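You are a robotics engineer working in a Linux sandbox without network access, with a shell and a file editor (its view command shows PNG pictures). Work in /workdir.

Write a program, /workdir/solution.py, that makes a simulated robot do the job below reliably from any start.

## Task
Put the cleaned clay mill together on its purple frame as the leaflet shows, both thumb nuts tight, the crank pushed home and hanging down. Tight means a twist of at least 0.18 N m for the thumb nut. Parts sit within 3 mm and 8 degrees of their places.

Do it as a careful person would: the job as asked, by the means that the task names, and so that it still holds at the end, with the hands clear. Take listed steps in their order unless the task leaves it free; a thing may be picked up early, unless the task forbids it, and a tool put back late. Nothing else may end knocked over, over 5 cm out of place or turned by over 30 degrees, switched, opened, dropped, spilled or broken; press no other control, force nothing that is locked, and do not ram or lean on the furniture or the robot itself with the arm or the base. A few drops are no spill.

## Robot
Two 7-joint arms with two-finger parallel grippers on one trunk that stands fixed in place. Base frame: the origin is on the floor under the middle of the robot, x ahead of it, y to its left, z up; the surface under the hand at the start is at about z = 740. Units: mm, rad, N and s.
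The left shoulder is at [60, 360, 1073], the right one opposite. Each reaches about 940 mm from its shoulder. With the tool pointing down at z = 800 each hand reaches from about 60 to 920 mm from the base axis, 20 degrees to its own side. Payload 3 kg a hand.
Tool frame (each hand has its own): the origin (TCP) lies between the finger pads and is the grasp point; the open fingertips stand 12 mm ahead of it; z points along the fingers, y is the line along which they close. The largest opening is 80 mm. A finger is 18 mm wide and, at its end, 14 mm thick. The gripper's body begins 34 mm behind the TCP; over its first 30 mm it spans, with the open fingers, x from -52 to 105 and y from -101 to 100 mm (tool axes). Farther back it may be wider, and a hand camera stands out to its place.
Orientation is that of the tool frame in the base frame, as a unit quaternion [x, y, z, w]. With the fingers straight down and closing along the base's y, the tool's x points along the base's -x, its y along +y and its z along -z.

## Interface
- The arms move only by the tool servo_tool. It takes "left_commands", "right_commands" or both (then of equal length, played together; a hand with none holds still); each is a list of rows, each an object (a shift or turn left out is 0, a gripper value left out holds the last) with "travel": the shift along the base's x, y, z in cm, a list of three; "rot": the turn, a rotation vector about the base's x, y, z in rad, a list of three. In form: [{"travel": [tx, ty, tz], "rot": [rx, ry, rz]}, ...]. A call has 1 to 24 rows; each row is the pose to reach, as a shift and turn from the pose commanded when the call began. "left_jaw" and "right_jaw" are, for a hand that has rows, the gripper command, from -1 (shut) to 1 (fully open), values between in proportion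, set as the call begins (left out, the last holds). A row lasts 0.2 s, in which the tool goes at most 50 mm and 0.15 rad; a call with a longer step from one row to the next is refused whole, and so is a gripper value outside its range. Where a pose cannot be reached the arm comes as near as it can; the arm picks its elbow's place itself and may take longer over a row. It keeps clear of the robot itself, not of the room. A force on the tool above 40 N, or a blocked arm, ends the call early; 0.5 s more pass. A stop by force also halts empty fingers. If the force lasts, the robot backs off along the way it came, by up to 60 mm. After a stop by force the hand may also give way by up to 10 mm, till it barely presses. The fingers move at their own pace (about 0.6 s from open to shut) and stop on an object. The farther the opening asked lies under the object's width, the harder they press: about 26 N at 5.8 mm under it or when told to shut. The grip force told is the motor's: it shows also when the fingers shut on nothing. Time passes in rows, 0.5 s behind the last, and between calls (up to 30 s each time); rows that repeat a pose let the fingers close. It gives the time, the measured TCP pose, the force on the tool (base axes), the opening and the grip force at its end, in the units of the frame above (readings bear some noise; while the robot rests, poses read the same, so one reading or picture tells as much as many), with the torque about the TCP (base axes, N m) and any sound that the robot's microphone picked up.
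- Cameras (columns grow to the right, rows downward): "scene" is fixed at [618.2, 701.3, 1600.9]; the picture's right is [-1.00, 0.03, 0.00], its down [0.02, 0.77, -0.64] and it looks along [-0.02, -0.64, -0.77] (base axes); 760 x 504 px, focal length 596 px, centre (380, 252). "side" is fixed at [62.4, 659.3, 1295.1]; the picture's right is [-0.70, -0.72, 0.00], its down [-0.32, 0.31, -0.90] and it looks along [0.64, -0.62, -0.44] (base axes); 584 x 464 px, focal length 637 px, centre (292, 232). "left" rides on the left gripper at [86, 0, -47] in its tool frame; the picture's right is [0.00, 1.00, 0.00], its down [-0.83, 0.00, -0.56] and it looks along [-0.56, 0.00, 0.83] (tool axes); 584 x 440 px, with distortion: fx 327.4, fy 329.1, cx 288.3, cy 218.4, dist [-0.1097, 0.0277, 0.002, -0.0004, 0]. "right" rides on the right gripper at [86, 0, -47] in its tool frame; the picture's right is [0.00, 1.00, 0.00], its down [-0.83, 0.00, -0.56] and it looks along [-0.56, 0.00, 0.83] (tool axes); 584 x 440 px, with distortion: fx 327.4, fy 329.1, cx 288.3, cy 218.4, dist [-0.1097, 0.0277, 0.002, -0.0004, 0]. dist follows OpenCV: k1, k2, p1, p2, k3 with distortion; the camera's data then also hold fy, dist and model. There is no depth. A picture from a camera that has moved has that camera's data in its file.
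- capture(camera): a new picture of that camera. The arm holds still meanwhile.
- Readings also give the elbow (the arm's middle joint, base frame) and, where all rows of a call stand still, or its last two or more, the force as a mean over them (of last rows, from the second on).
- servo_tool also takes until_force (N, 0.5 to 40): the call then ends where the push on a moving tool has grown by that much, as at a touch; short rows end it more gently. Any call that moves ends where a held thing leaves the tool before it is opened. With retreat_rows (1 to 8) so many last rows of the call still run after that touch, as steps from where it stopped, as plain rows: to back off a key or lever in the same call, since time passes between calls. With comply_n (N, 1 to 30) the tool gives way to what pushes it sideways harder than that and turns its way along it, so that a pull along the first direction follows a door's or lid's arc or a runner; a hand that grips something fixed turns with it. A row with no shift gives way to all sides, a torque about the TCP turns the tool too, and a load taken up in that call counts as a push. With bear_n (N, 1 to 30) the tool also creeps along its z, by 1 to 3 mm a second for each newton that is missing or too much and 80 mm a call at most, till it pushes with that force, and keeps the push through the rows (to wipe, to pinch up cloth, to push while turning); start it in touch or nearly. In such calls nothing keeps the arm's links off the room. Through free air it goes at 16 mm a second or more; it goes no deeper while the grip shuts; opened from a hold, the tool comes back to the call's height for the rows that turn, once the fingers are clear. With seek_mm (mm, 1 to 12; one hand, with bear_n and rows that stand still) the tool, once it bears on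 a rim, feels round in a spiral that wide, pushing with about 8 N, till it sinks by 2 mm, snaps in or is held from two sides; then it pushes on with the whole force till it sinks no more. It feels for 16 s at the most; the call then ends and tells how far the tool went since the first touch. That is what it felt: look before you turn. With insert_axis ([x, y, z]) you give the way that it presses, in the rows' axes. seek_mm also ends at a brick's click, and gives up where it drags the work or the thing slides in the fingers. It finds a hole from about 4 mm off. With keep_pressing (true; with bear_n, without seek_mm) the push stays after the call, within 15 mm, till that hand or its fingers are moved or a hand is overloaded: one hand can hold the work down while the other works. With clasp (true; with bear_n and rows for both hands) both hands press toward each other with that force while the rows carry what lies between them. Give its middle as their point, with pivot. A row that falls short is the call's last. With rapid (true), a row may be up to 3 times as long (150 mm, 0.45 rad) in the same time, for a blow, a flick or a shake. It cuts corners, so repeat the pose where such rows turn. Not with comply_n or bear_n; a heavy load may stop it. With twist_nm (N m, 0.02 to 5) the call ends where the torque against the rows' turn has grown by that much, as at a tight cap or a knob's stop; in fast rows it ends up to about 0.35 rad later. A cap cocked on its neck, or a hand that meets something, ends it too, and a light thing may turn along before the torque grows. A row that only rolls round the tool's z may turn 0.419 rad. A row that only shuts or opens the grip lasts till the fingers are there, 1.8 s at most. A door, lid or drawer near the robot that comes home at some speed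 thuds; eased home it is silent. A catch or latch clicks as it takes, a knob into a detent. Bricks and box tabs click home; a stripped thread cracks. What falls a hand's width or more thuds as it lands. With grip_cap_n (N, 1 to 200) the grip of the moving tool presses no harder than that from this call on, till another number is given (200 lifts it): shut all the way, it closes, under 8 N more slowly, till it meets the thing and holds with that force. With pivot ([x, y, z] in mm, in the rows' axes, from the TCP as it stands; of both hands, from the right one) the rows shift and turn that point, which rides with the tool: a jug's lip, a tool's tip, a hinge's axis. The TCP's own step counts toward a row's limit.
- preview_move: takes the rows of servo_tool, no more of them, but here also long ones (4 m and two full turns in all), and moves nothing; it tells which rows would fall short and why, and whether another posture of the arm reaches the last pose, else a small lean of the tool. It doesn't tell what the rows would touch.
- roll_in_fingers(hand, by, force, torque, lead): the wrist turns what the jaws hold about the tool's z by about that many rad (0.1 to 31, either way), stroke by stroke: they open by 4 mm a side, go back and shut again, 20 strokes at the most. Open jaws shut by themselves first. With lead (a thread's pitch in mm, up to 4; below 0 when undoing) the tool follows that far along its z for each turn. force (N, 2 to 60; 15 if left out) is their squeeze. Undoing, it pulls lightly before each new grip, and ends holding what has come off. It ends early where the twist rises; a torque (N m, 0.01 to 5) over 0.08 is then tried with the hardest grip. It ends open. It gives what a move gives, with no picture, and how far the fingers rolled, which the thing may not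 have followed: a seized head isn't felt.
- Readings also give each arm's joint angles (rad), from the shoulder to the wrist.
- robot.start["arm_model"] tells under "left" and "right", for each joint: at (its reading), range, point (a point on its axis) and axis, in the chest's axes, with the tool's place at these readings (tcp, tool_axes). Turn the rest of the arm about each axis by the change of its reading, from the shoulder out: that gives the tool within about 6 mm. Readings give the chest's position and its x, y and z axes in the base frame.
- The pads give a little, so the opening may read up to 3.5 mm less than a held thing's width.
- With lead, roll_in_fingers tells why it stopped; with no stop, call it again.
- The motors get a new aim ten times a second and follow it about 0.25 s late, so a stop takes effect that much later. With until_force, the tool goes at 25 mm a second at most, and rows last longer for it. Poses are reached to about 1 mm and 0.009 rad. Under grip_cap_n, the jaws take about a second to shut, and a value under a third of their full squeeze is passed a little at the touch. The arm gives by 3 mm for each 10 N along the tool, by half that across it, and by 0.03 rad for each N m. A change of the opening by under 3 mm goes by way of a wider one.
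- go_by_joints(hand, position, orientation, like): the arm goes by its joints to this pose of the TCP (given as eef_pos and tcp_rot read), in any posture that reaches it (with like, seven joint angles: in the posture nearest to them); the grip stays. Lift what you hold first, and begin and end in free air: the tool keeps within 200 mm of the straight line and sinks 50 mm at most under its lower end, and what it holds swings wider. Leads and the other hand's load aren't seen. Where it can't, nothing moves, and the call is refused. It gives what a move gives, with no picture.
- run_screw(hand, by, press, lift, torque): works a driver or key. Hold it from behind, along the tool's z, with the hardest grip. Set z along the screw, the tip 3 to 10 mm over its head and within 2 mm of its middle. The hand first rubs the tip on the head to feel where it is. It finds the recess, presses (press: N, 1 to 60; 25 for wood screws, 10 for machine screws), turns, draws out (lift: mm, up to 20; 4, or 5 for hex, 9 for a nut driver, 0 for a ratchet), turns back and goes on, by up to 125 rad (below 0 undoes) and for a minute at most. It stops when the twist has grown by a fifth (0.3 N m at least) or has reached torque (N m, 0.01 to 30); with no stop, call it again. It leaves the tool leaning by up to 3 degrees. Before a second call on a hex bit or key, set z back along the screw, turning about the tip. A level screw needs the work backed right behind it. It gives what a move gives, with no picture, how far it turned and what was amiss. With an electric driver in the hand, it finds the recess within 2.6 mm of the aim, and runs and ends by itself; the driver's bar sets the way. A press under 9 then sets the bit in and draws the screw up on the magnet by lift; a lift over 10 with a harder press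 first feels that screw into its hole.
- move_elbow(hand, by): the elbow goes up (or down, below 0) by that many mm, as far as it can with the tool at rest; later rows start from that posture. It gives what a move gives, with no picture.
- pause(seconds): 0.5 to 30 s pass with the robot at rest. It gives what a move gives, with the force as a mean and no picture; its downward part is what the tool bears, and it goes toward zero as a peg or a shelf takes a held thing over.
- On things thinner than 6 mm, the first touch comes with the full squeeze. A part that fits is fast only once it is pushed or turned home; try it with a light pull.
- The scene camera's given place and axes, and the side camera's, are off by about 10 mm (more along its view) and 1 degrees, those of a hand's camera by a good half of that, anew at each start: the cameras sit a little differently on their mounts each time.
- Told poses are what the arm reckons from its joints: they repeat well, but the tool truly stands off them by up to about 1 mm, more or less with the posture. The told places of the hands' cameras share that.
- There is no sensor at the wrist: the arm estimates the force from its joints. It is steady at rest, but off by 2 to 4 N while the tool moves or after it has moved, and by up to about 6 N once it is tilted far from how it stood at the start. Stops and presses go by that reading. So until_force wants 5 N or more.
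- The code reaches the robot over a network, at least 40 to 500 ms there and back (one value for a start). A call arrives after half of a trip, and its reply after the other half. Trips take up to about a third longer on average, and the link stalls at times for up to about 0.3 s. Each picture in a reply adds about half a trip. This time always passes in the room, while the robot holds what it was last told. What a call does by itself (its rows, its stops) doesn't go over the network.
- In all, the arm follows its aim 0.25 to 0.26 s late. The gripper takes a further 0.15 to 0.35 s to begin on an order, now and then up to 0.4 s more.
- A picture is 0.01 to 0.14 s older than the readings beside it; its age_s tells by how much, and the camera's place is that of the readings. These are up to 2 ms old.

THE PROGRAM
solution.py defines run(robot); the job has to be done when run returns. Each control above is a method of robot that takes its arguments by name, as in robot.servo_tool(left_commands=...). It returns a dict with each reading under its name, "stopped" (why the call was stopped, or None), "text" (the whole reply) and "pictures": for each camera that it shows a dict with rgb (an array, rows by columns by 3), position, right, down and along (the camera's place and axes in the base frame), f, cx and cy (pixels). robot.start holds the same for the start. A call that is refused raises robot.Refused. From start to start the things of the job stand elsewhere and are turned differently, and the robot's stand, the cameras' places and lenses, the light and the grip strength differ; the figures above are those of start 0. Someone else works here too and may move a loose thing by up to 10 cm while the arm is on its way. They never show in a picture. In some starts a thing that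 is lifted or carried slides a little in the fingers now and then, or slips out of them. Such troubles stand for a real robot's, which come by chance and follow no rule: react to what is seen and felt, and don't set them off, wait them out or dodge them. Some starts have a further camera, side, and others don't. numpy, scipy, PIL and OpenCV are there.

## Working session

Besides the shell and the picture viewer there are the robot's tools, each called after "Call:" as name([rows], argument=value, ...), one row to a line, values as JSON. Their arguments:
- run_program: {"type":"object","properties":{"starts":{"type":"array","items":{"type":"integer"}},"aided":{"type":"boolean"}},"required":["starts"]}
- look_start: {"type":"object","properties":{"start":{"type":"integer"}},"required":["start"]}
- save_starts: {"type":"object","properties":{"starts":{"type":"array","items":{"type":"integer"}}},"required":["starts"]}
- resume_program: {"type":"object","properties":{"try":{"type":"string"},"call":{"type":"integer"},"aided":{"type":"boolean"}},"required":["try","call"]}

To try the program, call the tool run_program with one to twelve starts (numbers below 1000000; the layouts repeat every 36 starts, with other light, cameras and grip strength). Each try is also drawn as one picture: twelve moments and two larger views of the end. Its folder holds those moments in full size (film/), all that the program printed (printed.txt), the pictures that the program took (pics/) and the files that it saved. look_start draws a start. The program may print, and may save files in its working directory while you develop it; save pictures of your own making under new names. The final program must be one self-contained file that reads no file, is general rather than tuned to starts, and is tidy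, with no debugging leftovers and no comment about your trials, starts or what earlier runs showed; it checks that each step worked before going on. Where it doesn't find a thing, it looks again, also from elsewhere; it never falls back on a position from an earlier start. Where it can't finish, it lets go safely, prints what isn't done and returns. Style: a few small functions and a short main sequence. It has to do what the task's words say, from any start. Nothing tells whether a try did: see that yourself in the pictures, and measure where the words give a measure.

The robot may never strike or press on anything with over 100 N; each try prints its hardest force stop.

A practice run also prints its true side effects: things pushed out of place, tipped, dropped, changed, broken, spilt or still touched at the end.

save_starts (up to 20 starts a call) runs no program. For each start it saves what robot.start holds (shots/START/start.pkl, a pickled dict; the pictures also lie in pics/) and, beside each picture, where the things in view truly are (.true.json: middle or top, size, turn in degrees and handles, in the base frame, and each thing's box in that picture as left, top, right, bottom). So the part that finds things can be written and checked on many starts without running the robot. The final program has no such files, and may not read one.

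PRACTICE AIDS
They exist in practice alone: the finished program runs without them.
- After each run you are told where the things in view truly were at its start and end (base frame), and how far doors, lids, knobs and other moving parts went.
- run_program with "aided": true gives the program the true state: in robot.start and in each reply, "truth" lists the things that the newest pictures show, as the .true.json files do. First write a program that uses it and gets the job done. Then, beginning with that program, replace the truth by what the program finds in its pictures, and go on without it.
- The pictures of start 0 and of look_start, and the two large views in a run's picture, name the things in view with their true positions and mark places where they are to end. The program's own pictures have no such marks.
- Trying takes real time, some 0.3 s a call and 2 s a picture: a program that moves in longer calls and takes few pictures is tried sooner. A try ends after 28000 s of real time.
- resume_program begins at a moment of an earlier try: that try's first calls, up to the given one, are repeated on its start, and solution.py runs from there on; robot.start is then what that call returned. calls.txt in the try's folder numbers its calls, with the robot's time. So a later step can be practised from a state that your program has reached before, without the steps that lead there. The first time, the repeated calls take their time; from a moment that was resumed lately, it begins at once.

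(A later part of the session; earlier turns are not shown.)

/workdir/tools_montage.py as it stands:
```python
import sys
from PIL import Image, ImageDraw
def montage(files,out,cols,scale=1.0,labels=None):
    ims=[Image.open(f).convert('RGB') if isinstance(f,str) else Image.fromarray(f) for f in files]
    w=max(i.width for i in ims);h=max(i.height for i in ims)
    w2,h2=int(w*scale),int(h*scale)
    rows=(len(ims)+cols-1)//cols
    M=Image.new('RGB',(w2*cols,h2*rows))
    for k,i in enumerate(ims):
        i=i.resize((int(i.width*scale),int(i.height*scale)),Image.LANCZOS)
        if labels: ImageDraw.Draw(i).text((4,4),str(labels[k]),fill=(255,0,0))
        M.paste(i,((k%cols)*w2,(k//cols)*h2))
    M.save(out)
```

Call:
run_program(starts=[0], aided=true)

```text
start 0: the program crashed; ended at 4 s after 3 calls; force stops 0; side effects: none; picture: runs/003_start0/film.png
truly, at the start (base frame, mm): steel roller middle [652.0, 289.0, 763.0], turned -170.0 degrees; scraper plate middle [551.0, 271.0, 771.0], turned -80.0 degrees; bearing cover middle [930.0, -205.0, 745.0], turned -131.0 degrees; steel roller middle [708.0, 298.0, 763.0], turned 10.0 degrees; scraper plate middle [595.0, 278.0, 771.0], turned -80.0 degrees; bearing cover middle [508.0, 57.0, 745.0], turned 123.0 degrees; catch tray middle [825.0, -174.0, 749.0], turned -88.0 degrees; crank handle middle [583.0, -164.0, 749.0], turned -87.0 degrees; thumb nut middle [698.0, -183.0, 748.0], turned -123.0 degrees; thumb nut middle [667.0, -237.0, 748.0], turned 81.0 degrees; drying rest middle [630.0, 285.0, 750.0], turned -80.0 degrees; black daisy bead middle [625.0, -417.0, 759.0], turned 127.0 degrees; pink round bead middle [685.0, -394.0, 756.0], turned -159.0 degrees; pen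 blank middle [795.0, -405.0, 822.0], turned -90.0 degrees; yellow drum bead middle [685.0, -440.0, 757.0], turned 164.0 degrees; silver end cap middle [625.0, -463.0, 756.0], turned 90.0 degrees
truly, at the end (base frame, mm): steel roller middle [652.0, 289.0, 763.0], turned -170.0 degrees; scraper plate middle [551.0, 271.0, 771.0], turned -80.0 degrees; bearing cover middle [930.0, -205.0, 745.0], turned -131.0 degrees; steel roller middle [708.0, 298.0, 763.0], turned 10.0 degrees; scraper plate middle [595.0, 278.0, 771.0], turned -80.0 degrees; bearing cover middle [508.0, 57.0, 745.0], turned 123.0 degrees; catch tray middle [825.0, -174.0, 749.0], turned -88.0 degrees; crank handle middle [583.0, -164.0, 749.0], turned -87.0 degrees; thumb nut middle [698.0, -183.0, 748.0], turned -123.0 degrees; thumb nut middle [667.0, -237.0, 748.0], turned 81.0 degrees; leaflet middle [888.0, 144.0, 873.0], turned -82.0 degrees; black daisy bead middle [625.0, -417.0, 759.0], turned 127.0 degrees; pink round bead middle [685.0, -394.0, 756.0], turned -159.0 degrees; pen blank middle [795.0, -405.0, 822.0], turned -90.0 degrees; yellow drum bead middle [685.0, -440.0, 757.0], turned 164.0 degrees; silver end cap middle [625.0, -463.0, 756.0], turned 90.0 degrees
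[('steel roller', [652.0, 289.0, 763.0]), ('scraper plate', [551.0, 271.0, 771.0]), ('bearing cover', [930.0, -205.0, 745.0]), ('steel roller', [708.0, 298.0, 763.0]), ('scraper plate', [595.0, 278.0, 771.0]), ('bearing cover', [508.0, 57.0, 745.0]), ('catch tray', [825.0, -174.0, 749.0]), ('crank handle', [583.0, -164.0, 749.0]), ('thumb nut', [698.0, -183.0, 748.0]), ('thumb nut', [667.0, -237.0, 748.0]), ('drying rest', [630.0, 285.0, 750.0]), ('black daisy bead', [625.0, -417.0, 759.0]), ('pink round bead', [685.0, -394.0, 756.0]), ('pen blank', [795.0, -405.0, 822.0]), ('yellow drum bead', [685.0, -440.0, 757.0]), ('silver end cap', [625.0, -463.0, 756.0])]
time_s: 1.2
left_eef_pos: [560.0, 149.9, 1049.5]
left_tcp_rot: [0.001, 1.0, 0.0, -0.001]
left_contact_force: [1.7, -1.1, 0.4]
left_wrist_torque: [0.0, 0.41, 0.02]
left_opening: 79.9
left_grasp_force: 0.2
left_joint angles: [0.272, 0.007, 0.126, 2.117, 0.0, 1.019, 0.398]
left_elbow: [138.1, 326.9, 1388.0]
right_eef_pos: [597.2, -272.3, 1105.6]
right_tcp_rot: [0.0, 1.0, 0.0, 0.0]
right_contact_force: [-0.5, -0.5, 0.3]
right_wrist_torque: [-0.04, -0.12, 0.03]
right_opening: 79.9
right_grasp_force: 0.1
right_joint angles: [0.099, -0.035, 0.063, 2.019, 0.002, 1.157, 0.159]
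right_elbow: [130.0, -348.0, 1392.0]
left joints allow a turn about the tool's z of: [4.014, -1.571]
chest position: [0.2, 0.1, 1073.0]
chest axes: [[1.0, -0.0001, 0.0], [0.0001, 1.0, 0.0], [0.0, 0.0, 1.0]] [] ['stopped', 'text', 'time_s', 'left_eef_pos', 'left_tcp_rot', 'left_contact_force', 'left_wrist_torque', 'left_opening', 'left_grasp_force', 'left_joint angles', 'left_elbow', 'right_eef_pos', 'right_tcp_rot', 'right_contact_force', 'right_wrist_torque', 'right_opening', 'right_grasp_force', 'right_joint angles', 'right_elbow', "left joints allow a turn about the tool's z of", 'chest position', 'chest axes', 'truth', 'pictures']
Traceback (most recent call last):
  File "solution.py", line 49, in run
    print(r['left_eef_pos'])
          ~^^^^^^^^^^^^^^^^
KeyError: 'left_eef_pos'
```

```bash
cd /workdir && sed -i "s/print(r\['left_eef_pos'\])/print(b.last['left_eef_pos'],b.p['left'])/; s/^    print(\[ (t.*$//; s/^    print(r\['text'\], list(r\['pic.*//" solution.py && ls runs/003_start0 runs/003_start0/* && cat runs/003_start0/calls.txt
```

```text
runs/003_start0/calls.txt
runs/003_start0/cap00.pkl
runs/003_start0/film.png
runs/003_start0/printed.txt
runs/003_start0/solution.py

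runs/003_start0:
calls.txt
cap00.pkl
film
film.png
pics
printed.txt
solution.py

runs/003_start0/film:
00_0s.png
01_0s.png
02_0s.png
03_0s.png
04_0s.png
05_0s.png
06_4s.png
07_4s.png
08_4s.png
09_4s.png
10_4s.png
11_4s.png

runs/003_start0/pics:
000_left.json
000_left.png
000_right.json
000_right.png
000_scene.json
000_scene.png
000_side.json
000_side.png
003_left.json
003_left.png
1 1.2 s servo_tool
2 4.0 s servo_tool
3 4.1 s capture
```

Call:
run_program(starts=[0], aided=true)

```text
start 0: the program ran to its end; ended at 53 s after 38 calls; force stops 0; side effects: none; picture: runs/004_start0/film.png
truly, at the start (base frame, mm): steel roller middle [652.0, 289.0, 763.0], turned -170.0 degrees; scraper plate middle [551.0, 271.0, 771.0], turned -80.0 degrees; bearing cover middle [930.0, -205.0, 745.0], turned -131.0 degrees; steel roller middle [708.0, 298.0, 763.0], turned 10.0 degrees; scraper plate middle [595.0, 278.0, 771.0], turned -80.0 degrees; bearing cover middle [508.0, 57.0, 745.0], turned 123.0 degrees; catch tray middle [825.0, -174.0, 749.0], turned -88.0 degrees; crank handle middle [583.0, -164.0, 749.0], turned -87.0 degrees; thumb nut middle [698.0, -183.0, 748.0], turned -123.0 degrees; thumb nut middle [667.0, -237.0, 748.0], turned 81.0 degrees; drying rest middle [630.0, 285.0, 750.0], turned -80.0 degrees; black daisy bead middle [625.0, -417.0, 759.0], turned 127.0 degrees; pink round bead middle [685.0, -394.0, 756.0], turned -159.0 degrees; pen blank middle [795.0, -405.0, 822.0], turned -90.0 degrees; yellow drum bead middle [685.0, -440.0, 757.0], turned 164.0 degrees; silver end cap middle [625.0, -463.0, 756.0], turned 90.0 degrees
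truly, at the end (base frame, mm): steel roller middle [652.0, 289.0, 763.0], turned -170.0 degrees; scraper plate middle [551.0, 271.0, 771.0], turned -80.0 degrees; bearing cover middle [930.0, -205.0, 745.0], turned -131.0 degrees; steel roller middle [708.0, 298.0, 763.0], turned 10.0 degrees; scraper plate middle [595.0, 278.0, 771.0], turned -80.0 degrees; bearing cover middle [508.0, 57.0, 745.0], turned 123.0 degrees; catch tray middle [825.0, -174.0, 749.0], turned -88.0 degrees; crank handle middle [583.0, -164.0, 749.0], turned -87.0 degrees; thumb nut middle [698.0, -183.0, 748.0], turned -123.0 degrees; thumb nut middle [667.0, -237.0, 748.0], turned 81.0 degrees; pink round bead middle [685.0, -394.0, 756.0], turned -159.0 degrees; black daisy bead middle [625.0, -417.0, 759.0], turned 127.0 degrees; pen blank middle [795.0, -405.0, 822.0], turned -90.0 degrees; yellow drum bead middle [685.0, -440.0, 757.0], turned 164.0 degrees; bead board middle [655.0, -440.0, 748.0], turned -90.0 degrees; silver end cap middle [625.0, -463.0, 756.0], turned 90.0 degrees
[864.8, 205.5, 1060.6] [ 891.44533534  210.         1062.1513473 ]
[862.5, 196.0, 1060.3] [ 891.44533534   90.         1062.1513473 ]
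[861.3, 185.4, 1060.0] [ 891.44533534  -30.         1062.1513473 ]
[791.4, 185.1, 959.7] [821.44533534 -30.         962.1513473 ]
[791.8, 305.4, 959.9] [821.44533534  90.         962.1513473 ]
[791.2, 425.8, 959.7] [821.44533534 210.         962.1513473 ]
taken ['stopped', 'text', 'taken', 'truth', 'pictures']
```

```bash
cd /workdir && ls runs/004_start0/pics/*.png && python3 -c "
from tools_montage import *
import glob
f=sorted(glob.glob('runs/004_start0/pics/*.png'))[4:]
ims=[__import__('numpy').array(Image.open(x).convert('RGB').rotate(180)) for x in f]
montage(ims[:6],'tmp/a.png',3,1.1)
montage(ims[6:],'tmp/b.png',3,1.1)
"
```

```text
runs/004_start0/pics/000_left.png
runs/004_start0/pics/000_right.png
runs/004_start0/pics/000_scene.png
runs/004_start0/pics/000_side.png
runs/004_start0/pics/003_left.png
runs/004_start0/pics/006_left.png
runs/004_start0/pics/008_left.png
runs/004_start0/pics/010_left.png
runs/004_start0/pics/012_left.png
runs/004_start0/pics/015_left.png
runs/004_start0/pics/018_left.png
runs/004_start0/pics/021_left.png
runs/004_start0/pics/023_left.png
runs/004_start0/pics/027_left.png
runs/004_start0/pics/031_left.png
runs/004_start0/pics/034_left.png
runs/004_start0/pics/038_right.png
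runs/004_start0/pics/042_right.png
runs/004_start0/pics/045_right.png
```

View /workdir/tmp/a.png

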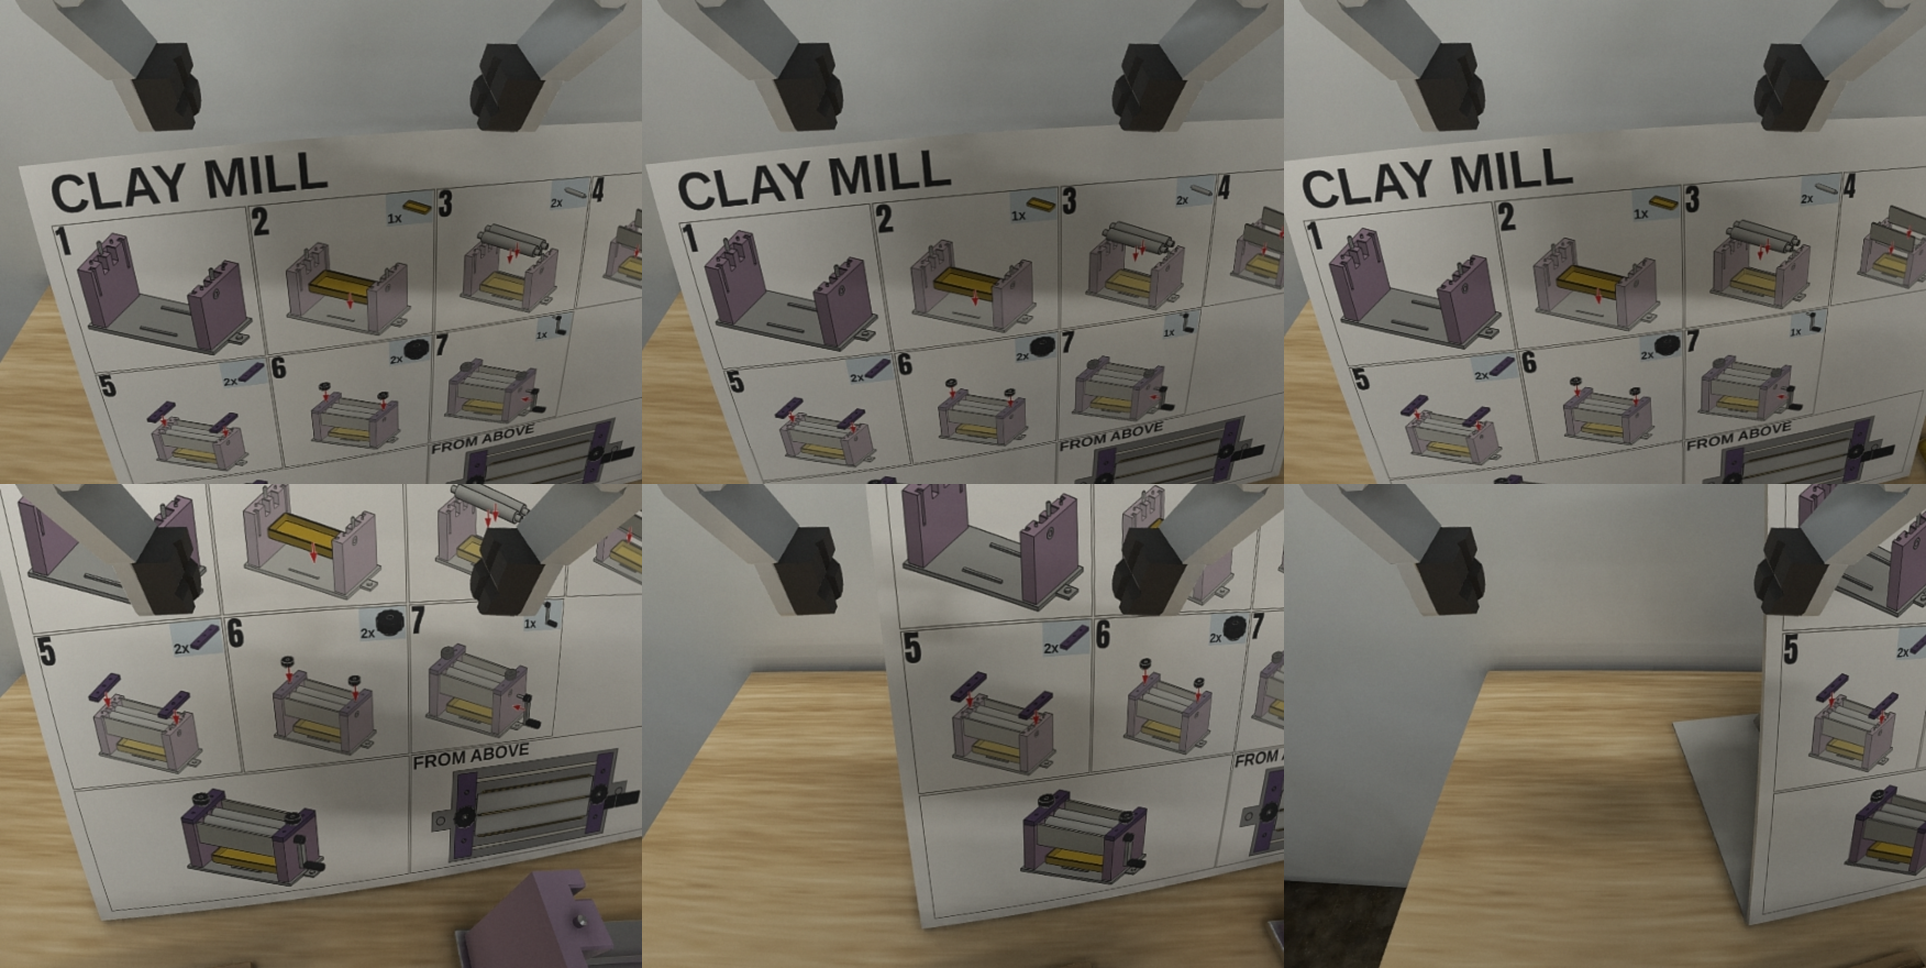

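View /workdir/tmp/b.png

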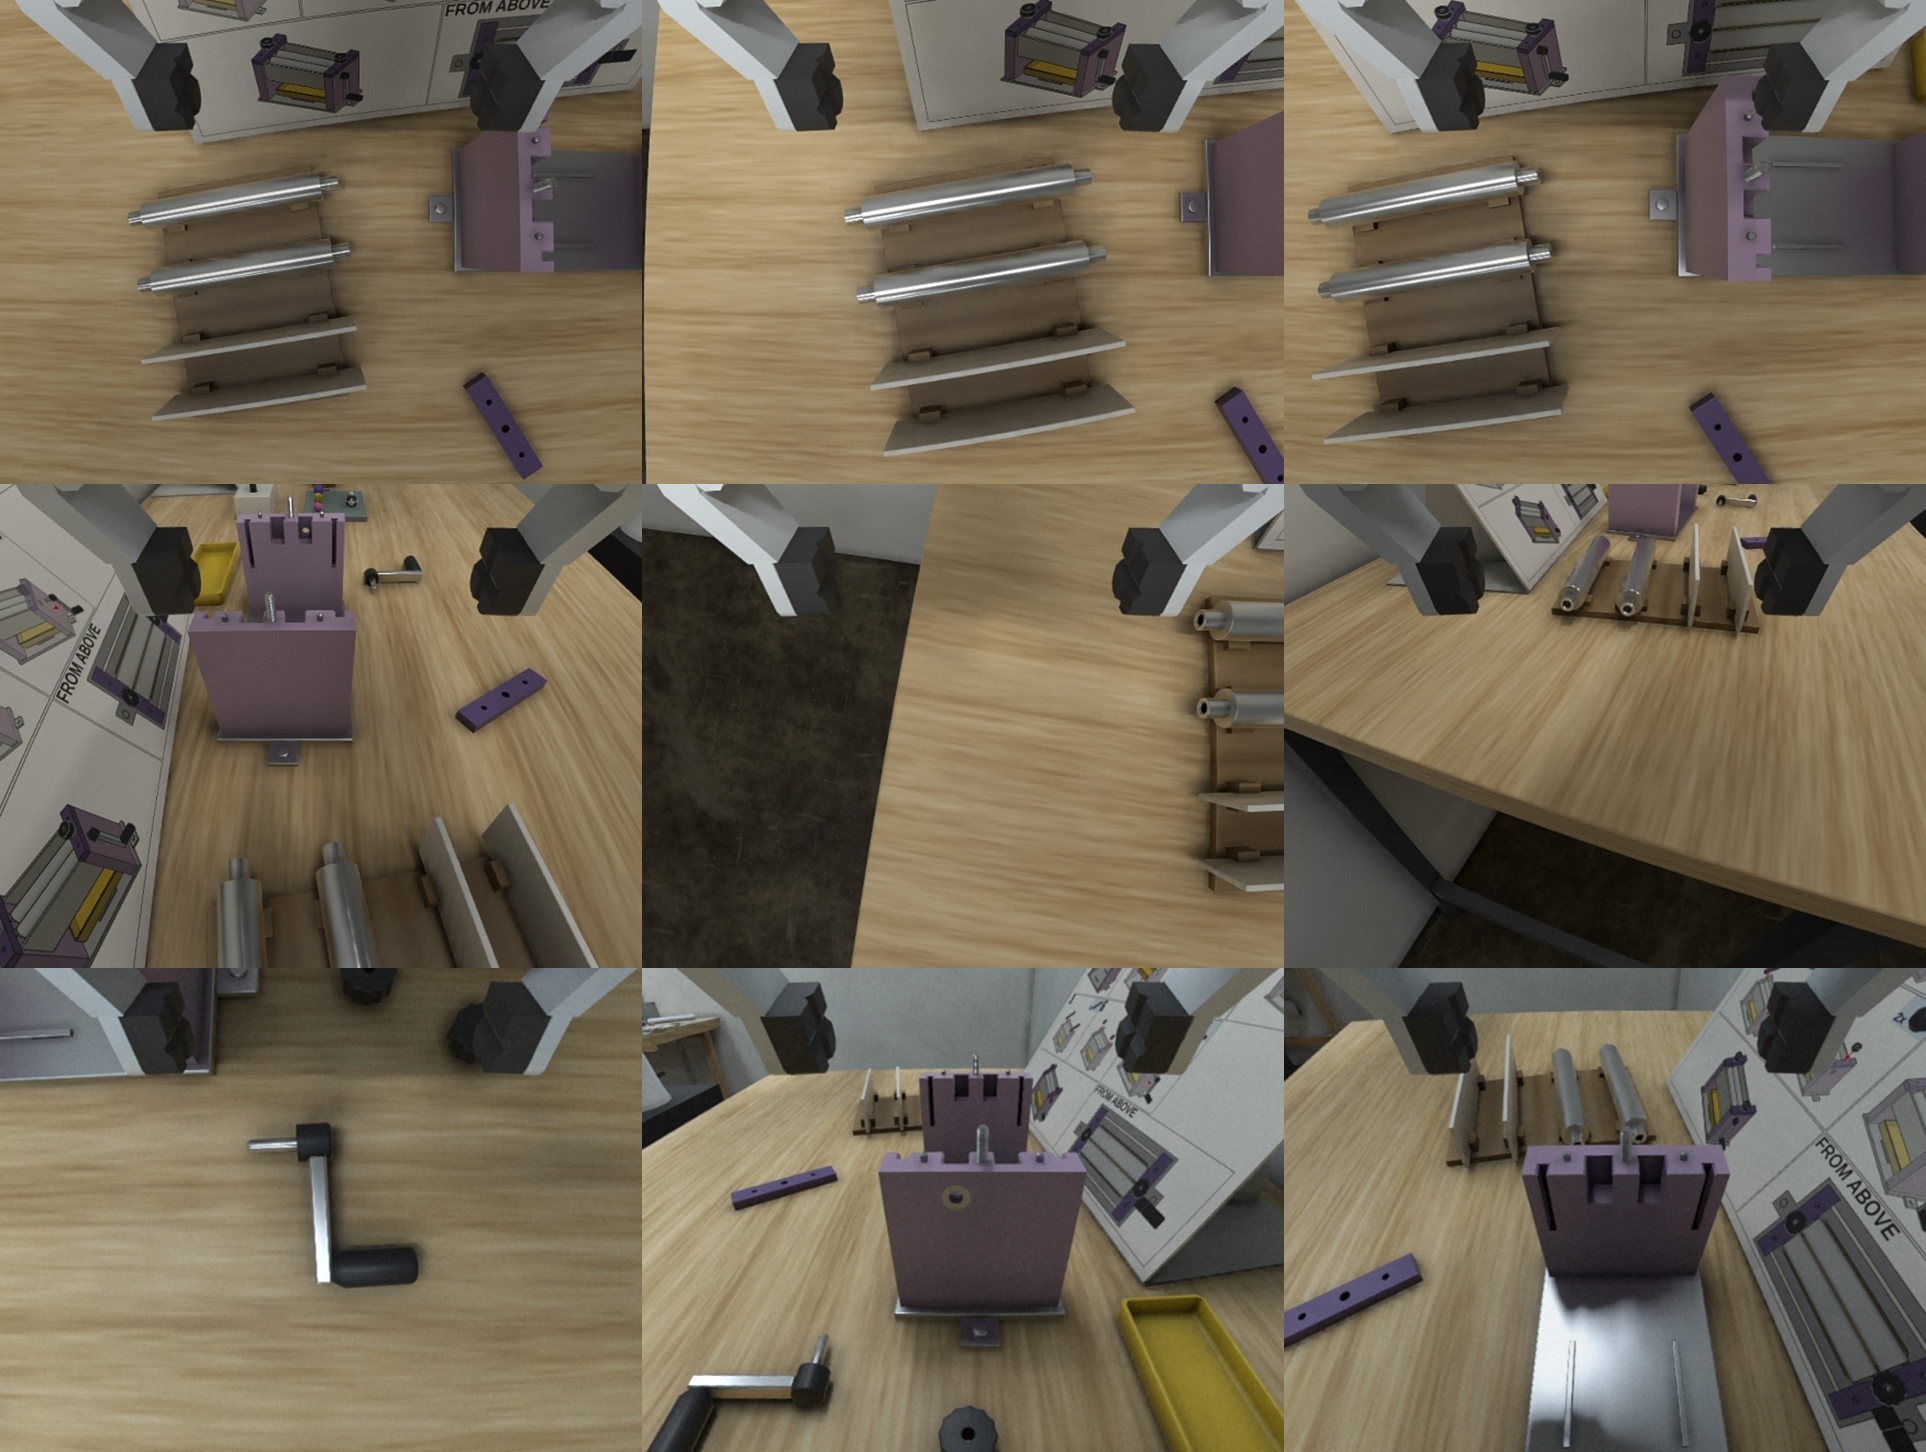

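```bash
cd /workdir && python3 -c "
import pickle,numpy as np
from scipy.spatial.transform import Rotation as Rot
for i in range(0,36,3):
    d=pickle.load(open(f'shots/{i}/start.pkl','rb'))
    for h in ('left','right'):
        p=d['pictures'][h]; R=Rot.from_quat(d[h+'_tcp_rot']).inv()
        print(i,h,R.apply(p['position']-d[h+'_eef_pos']).round(1),R.apply(p['along']).round(4),R.apply(p['right']).round(4),p['dist'],p['cx'],p['fy'],d['chest position'])
" | head -12
cat > lib0.py <<'E'
import numpy as np, pickle
from scipy.spatial.transform import Rotation as Rot
from PIL import Image
DOWN = Rot.from_quat([0,1,0,0])
def ori(yaw=0, pitch=0, roll=0):
    return Rot.from_euler('z',yaw,degrees=True)*Rot.from_euler('y',pitch,degrees=True)*Rot.from_euler('x',roll,degrees=True)*DOWN
class B:
    def __init__(s,robot):
        s.r=robot; s.last=robot.start; s.n=0
    def pose(s,h): return np.array(s.last[h+'_eef_pos']),Rot.from_quat(s.last[h+'_tcp_rot'])
    def move(s,h,p,R=None,jaw=None,step=40,hold=1,**kw):
        p0,R0=s.pose(h)
        p=np.array(p,float); R=R0 if R is None else R
        d=p-p0; rv=(R*R0.inv()).as_rotvec()
        n=int(max(1,np.ceil(np.linalg.norm(d)/step),np.ceil(np.linalg.norm(rv)/0.13)))
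        k=0
        while k<n:
            m=min(24-hold,n-k)
            rows=[{'travel':list(d*(i+1)/n/10),'rot':list(rv*(i+1)/n)} for i in range(m)]
            k+=m
            if k==n: rows+=[rows[-1]]*hold
            a={h+'_commands':rows,**kw}
            if jaw is not None: a[h+'_jaw']=jaw
            s.last=s.r.servo_tool(**a)
            if s.last['stopped']:
                print('STOP',s.last['stopped'])
                return s.last
        e=s.pose(h)[0]-p
        if np.linalg.norm(e)>2: print('short',p,e,s.last['text'][-300:])
        return s.last
    def look(s,h,target,dist,yaw,elev,roll=0):
        R=ori(yaw,elev-55.9,roll)
        along=R.apply([-0.56,0,0.828])
        c=np.array(target)-along*dist
        s.move(h,c-R.apply([86,0,-47]),R)
        return s.cap(h)
    def cap(s,c):
        r=s.r.capture(camera=c); p=dict(r['pictures'][c]); p['cam']=c; p['state']={k:v for k,v in s.last.items() if k!='pictures'}; p['truth']=r.get('truth')
        pickle.dump(p,open(f'cap{s.n:02d}.pkl','wb')); s.n+=1
        return r
E
cat lib0.py > solution.py; cat >> solution.py <<'E'
def run(robot):
    b=B(robot)
    b.move('left',[450,400,1100])
    h='right'
    F=[705,-5,830]
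    for yaw,el,d in [(0,88,240),(0,60,200),(0,35,200),(45,45,220),(90,50,230),(90,85,230),(135,70,230),(170,85,230),(90,100,230)]:
        b.look(h,F,d,yaw,el)
    for t,yaw,el,d in [([705,-90,845],90,88,150),([705,-90,845],90,55,135),([705,80,845],90,50,150),([705,80,845],45,50,150),([705,-90,845],45,50,135),([705,-90,845],0,88,150),([705,-90,845],0,40,135),([705,-90,845],-45,55,135),([705,-90,845],-70,65,135)]:
        b.look(h,t,d,yaw,el)
    b.move(h,[600,-200,1050],ori())
    b.move(h,[550,-130,1100],ori(90,-55.9))
    b.move('left',[550,170,1030],ori(0))
    b.cap(h)
    b.move('left',[550,100,1030],ori(-90))
    b.cap(h)
    b.move('left',[550,170,1030],ori(0))
    b.move('left',[550,100,1030],ori(80))
    b.cap(h)
    b.move('left',[550,300,930],ori(0))
    b.cap(h)
    print(robot.preview_move(right_commands=[{'travel':[40,0,-30],'rot':[0,0,-1]}]))
E
```

```text
0 left [ 85.6   0.6 -47.2] [-5.619e-01 -5.000e-04  8.272e-01] [5.e-04 1.e+00 9.e-04] [-0.1097  0.0277  0.002  -0.0004  0.    ] 288.3 329.1 [0.1, 0.1, 1073.0]
0 right [ 85.1  -0.5 -47. ] [-0.5616 -0.0012  0.8274] [-1.4e-03  1.0e+00  5.0e-04] [-0.1097  0.0277  0.002  -0.0004  0.    ] 288.3 329.1 [0.1, 0.1, 1073.0]
3 left [ 85.1  -0.2 -47.3] [-5.625e-01 -6.000e-04  8.268e-01] [0.0012 1.     0.0016] [-0.1097  0.0277  0.002  -0.0004  0.    ] 288.3 329.1 [-0.1, 0.1, 1073.0]
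3 right [ 85.8  -0.8 -47.2] [-5.629e-01 -7.000e-04  8.265e-01] [0.0013 1.     0.0018] [-0.1097  0.0277  0.002  -0.0004  0.    ] 288.3 329.1 [-0.1, 0.1, 1073.0]
6 left [ 86.4  -0.4 -47.2] [-0.5623  0.001   0.827 ] [ 0.      1.     -0.0012] [-0.1097  0.0277  0.002  -0.0004  0.    ] 288.3 329.1 [0.1, -0.0, 1073.0]
6 right [ 86.2   0.4 -47.2] [-0.5613  0.0022  0.8276] [ 6.0e-04  1.0e+00 -2.1e-03] [-0.1097  0.0277  0.002  -0.0004  0.    ] 288.3 329.1 [0.1, -0.0, 1073.0]
9 left [ 85.6   0.5 -47.5] [-0.5622 -0.0015  0.827 ] [-9.0e-04  1.0e+00  1.2e-03] [-0.1097  0.0277  0.002  -0.0004  0.    ] 288.3 329.1 [0.2, 0.1, 1072.8]
9 right [ 85.4  -0.3 -47.2] [-5.621e-01  1.000e-04  8.271e-01] [-7.e-04  1.e+00 -6.e-04] [-0.1097  0.0277  0.002  -0.0004  0.    ] 288.3 329.1 [0.2, 0.1, 1072.8]
12 left [ 85.2   0.1 -47.2] [-0.5617  0.0023  0.8273] [ 0.0017  1.     -0.0016] [-0.1097  0.0277  0.002  -0.0004  0.    ] 288.3 329.1 [0.0, -0.2, 1072.9]
12 right [ 85.6  -0.8 -47.1] [-0.5614  0.0028  0.8275] [ 0.0019  1.     -0.002 ] [-0.1097  0.0277  0.002  -0.0004  0.    ] 288.3 329.1 [0.0, -0.2, 1072.9]
15 left [ 85.1  -0.4 -47.2] [-5.636e-01  5.000e-04  8.261e-01] [2.1e-03 1.0e+00 8.0e-04] [-0.1097  0.0277  0.002  -0.0004  0.    ] 288.3 329.1 [0.1, -0.1, 1072.8]
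15 right [ 86.4  -0.5 -47. ] [-5.631e-01  8.000e-04  8.264e-01] [ 1.e-03  1.e+00 -3.e-04] [-0.1097  0.0277  0.002  -0.0004  0.    ] 288.3 329.1 [0.1, -0.1, 1072.8]
```

Call:
run_program(starts=[0], aided=true)

```text
start 0: the program ran to its end; ended at 62 s after 49 calls; force stops 0; side effects: none; picture: runs/005_start0/film.png
truly, at the start (base frame, mm): steel roller middle [652.0, 289.0, 763.0], turned -170.0 degrees; scraper plate middle [551.0, 271.0, 771.0], turned -80.0 degrees; bearing cover middle [930.0, -205.0, 745.0], turned -131.0 degrees; steel roller middle [708.0, 298.0, 763.0], turned 10.0 degrees; scraper plate middle [595.0, 278.0, 771.0], turned -80.0 degrees; bearing cover middle [508.0, 57.0, 745.0], turned 123.0 degrees; catch tray middle [825.0, -174.0, 749.0], turned -88.0 degrees; crank handle middle [583.0, -164.0, 749.0], turned -87.0 degrees; thumb nut middle [698.0, -183.0, 748.0], turned -123.0 degrees; thumb nut middle [667.0, -237.0, 748.0], turned 81.0 degrees; drying rest middle [630.0, 285.0, 750.0], turned -80.0 degrees; black daisy bead middle [625.0, -417.0, 759.0], turned 127.0 degrees; pink round bead middle [685.0, -394.0, 756.0], turned -159.0 degrees; pen blank middle [795.0, -405.0, 822.0], turned -90.0 degrees; yellow drum bead middle [685.0, -440.0, 757.0], turned 164.0 degrees; silver end cap middle [625.0, -463.0, 756.0], turned 90.0 degrees
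truly, at the end (base frame, mm): steel roller middle [652.0, 289.0, 763.0], turned -170.0 degrees; scraper plate middle [551.0, 271.0, 771.0], turned -80.0 degrees; bearing cover middle [930.0, -205.0, 745.0], turned -131.0 degrees; steel roller middle [708.0, 298.0, 763.0], turned 10.0 degrees; scraper plate middle [595.0, 278.0, 771.0], turned -80.0 degrees; bearing cover middle [508.0, 57.0, 745.0], turned 123.0 degrees; catch tray middle [825.0, -174.0, 749.0], turned -88.0 degrees; crank handle middle [583.0, -164.0, 749.0], turned -87.0 degrees; thumb nut middle [698.0, -183.0, 748.0], turned -123.0 degrees; thumb nut middle [667.0, -237.0, 748.0], turned 81.0 degrees; drying rest middle [630.0, 285.0, 750.0], turned -80.0 degrees; leaflet middle [888.0, 144.0, 873.0], turned -82.0 degrees
0, 0.0], [0.0, 1.0, 0.0], [0.0, 0.0, 1.0]]
short [747.71821418 -90.         909.33501517] [-12.91821418   0.3          0.66498483] 7.0, 1084.0]
right hand out of reach, approached as far as the arm can: row 6 (row 6: the arm is stretched; short by 3.0 mm and 0.052 rad)
right joints allow a turn about the tool's z of: [1.92, -3.84]
chest position: [0.1, 0.1, 1073.0]
chest axes: [[1.0, 0.0, 0.0], [0.0, 1.0, 0.0], [0.0, 0.0, 1.0]]
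{'stopped': None, 'text': 'right hand would fall short: row 1 (row 1: the arm is stretched; short by 20.0 mm and 0.035 rad; no clear posture reaches the last pose from here)', 'right hand would fall short': 'row 1 (row 1: the arm is stretched; short by 20.0 mm and 0.035 rad; no clear posture reaches the last pose from here)', 'truth': [{'name': 'steel roller', 'centre': [652.0, 289.0, 763.0], 'size': [25.0, 25.0, 180.0], 'yaw': -170.0, 'tilt': 90, 'foot_top_z': [750.0, 775.0]}, {'name': 'scraper plate', 'centre': [551.0, 271.0, 771.0], 'size': [168.0, 4.0, 46.0], 'yaw': -80.0, 'tilt': 0, 'foot_top_z': [748.0, 793.0]}, {'name': 'bearing cover', 'centre': [930.0, -205.0, 745.0], 'size': [22.0, 104.0, 10.0], 'yaw': -131.0, 'tilt': 0, 'foot_top_z': [740.0, 750.0]}, {'name': 'steel roller', 'centre': [708.0, 298.0, 763.0], 'size': [25.0, 25.0, 180.0], 'yaw': 10.0, 'tilt': 90, 'foot_top_z': [750.0, 775.0]}, {'name': 'scraper plate', 'centre': [595.0, 278.0, 771.0], 'size': [168.0, 4.0, 46.0], 'yaw': -80.0, 'tilt': 0, 'foot_top_z': [748.0, 793.0]}, {'name': 'bearing cover', 'centre': [508.0, 57.0, 745.0], 'size': [22.0, 104.0, 10.0], 'yaw': 123.0, 'tilt': 0, 'foot_top_z': [740.0, 750.0]}, {'name': 'catch tray', 'centre': [825.0, -174.0, 749.0], 'size': [145.0, 58.0, 18.0], 'yaw': -88.0, 'tilt': 0, 'foot_top_z': [740.0, 758.0]}, {'name': 'crank handle', 'centre': [583.0, -164.0, 749.0], 'size': [76.0, 18.0, 78.0], 'yaw': -87.0, 'tilt': 90, 'foot_top_z': [740.0, 758.0]}, {'name': 'thumb nut', 'centre': [698.0, -183.0, 748.0], 'size': [28.0, 28.0, 16.0], 'yaw': -123.0, 'tilt': 0, 'foot_top_z': [740.0, 756.0]}, {'name': 'thumb nut', 'centre': [667.0, -237.0, 748.0], 'size': [28.0, 28.0, 16.0], 'yaw': 81.0, 'tilt': 0, 'foot_top_z': [740.0, 756.0]}, {'name': 'drying rest', 'centre':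 [630.0, 285.0, 750.0], 'size': [140.0, 205.0, 20.0], 'yaw': -80.0, 'tilt': 0, 'foot_top_z': [740.0, 760.0]}, {'name': 'leaflet', 'centre': [888.0, 144.0, 873.0], 'size': [420.0, 193.0, 265.0], 'yaw': -82.0, 'tilt': 0, 'foot_top_z': [740.0, 1005.0]}], 'pictures': {}}
```

```bash
cd /workdir && python3 -c "
from tools_montage import *
import glob,pickle
ims=[pickle.load(open(f,'rb'))['rgb'][::-1,::-1].copy() for f in sorted(glob.glob('runs/005_start0/cap*.pkl'))]
print(len(ims))
montage(ims[9:18],'tmp/a.png',3,1.1,list(range(9,18)))
montage(ims[18:],'tmp/b.png',2,1.2)
"
```

```text
22
```

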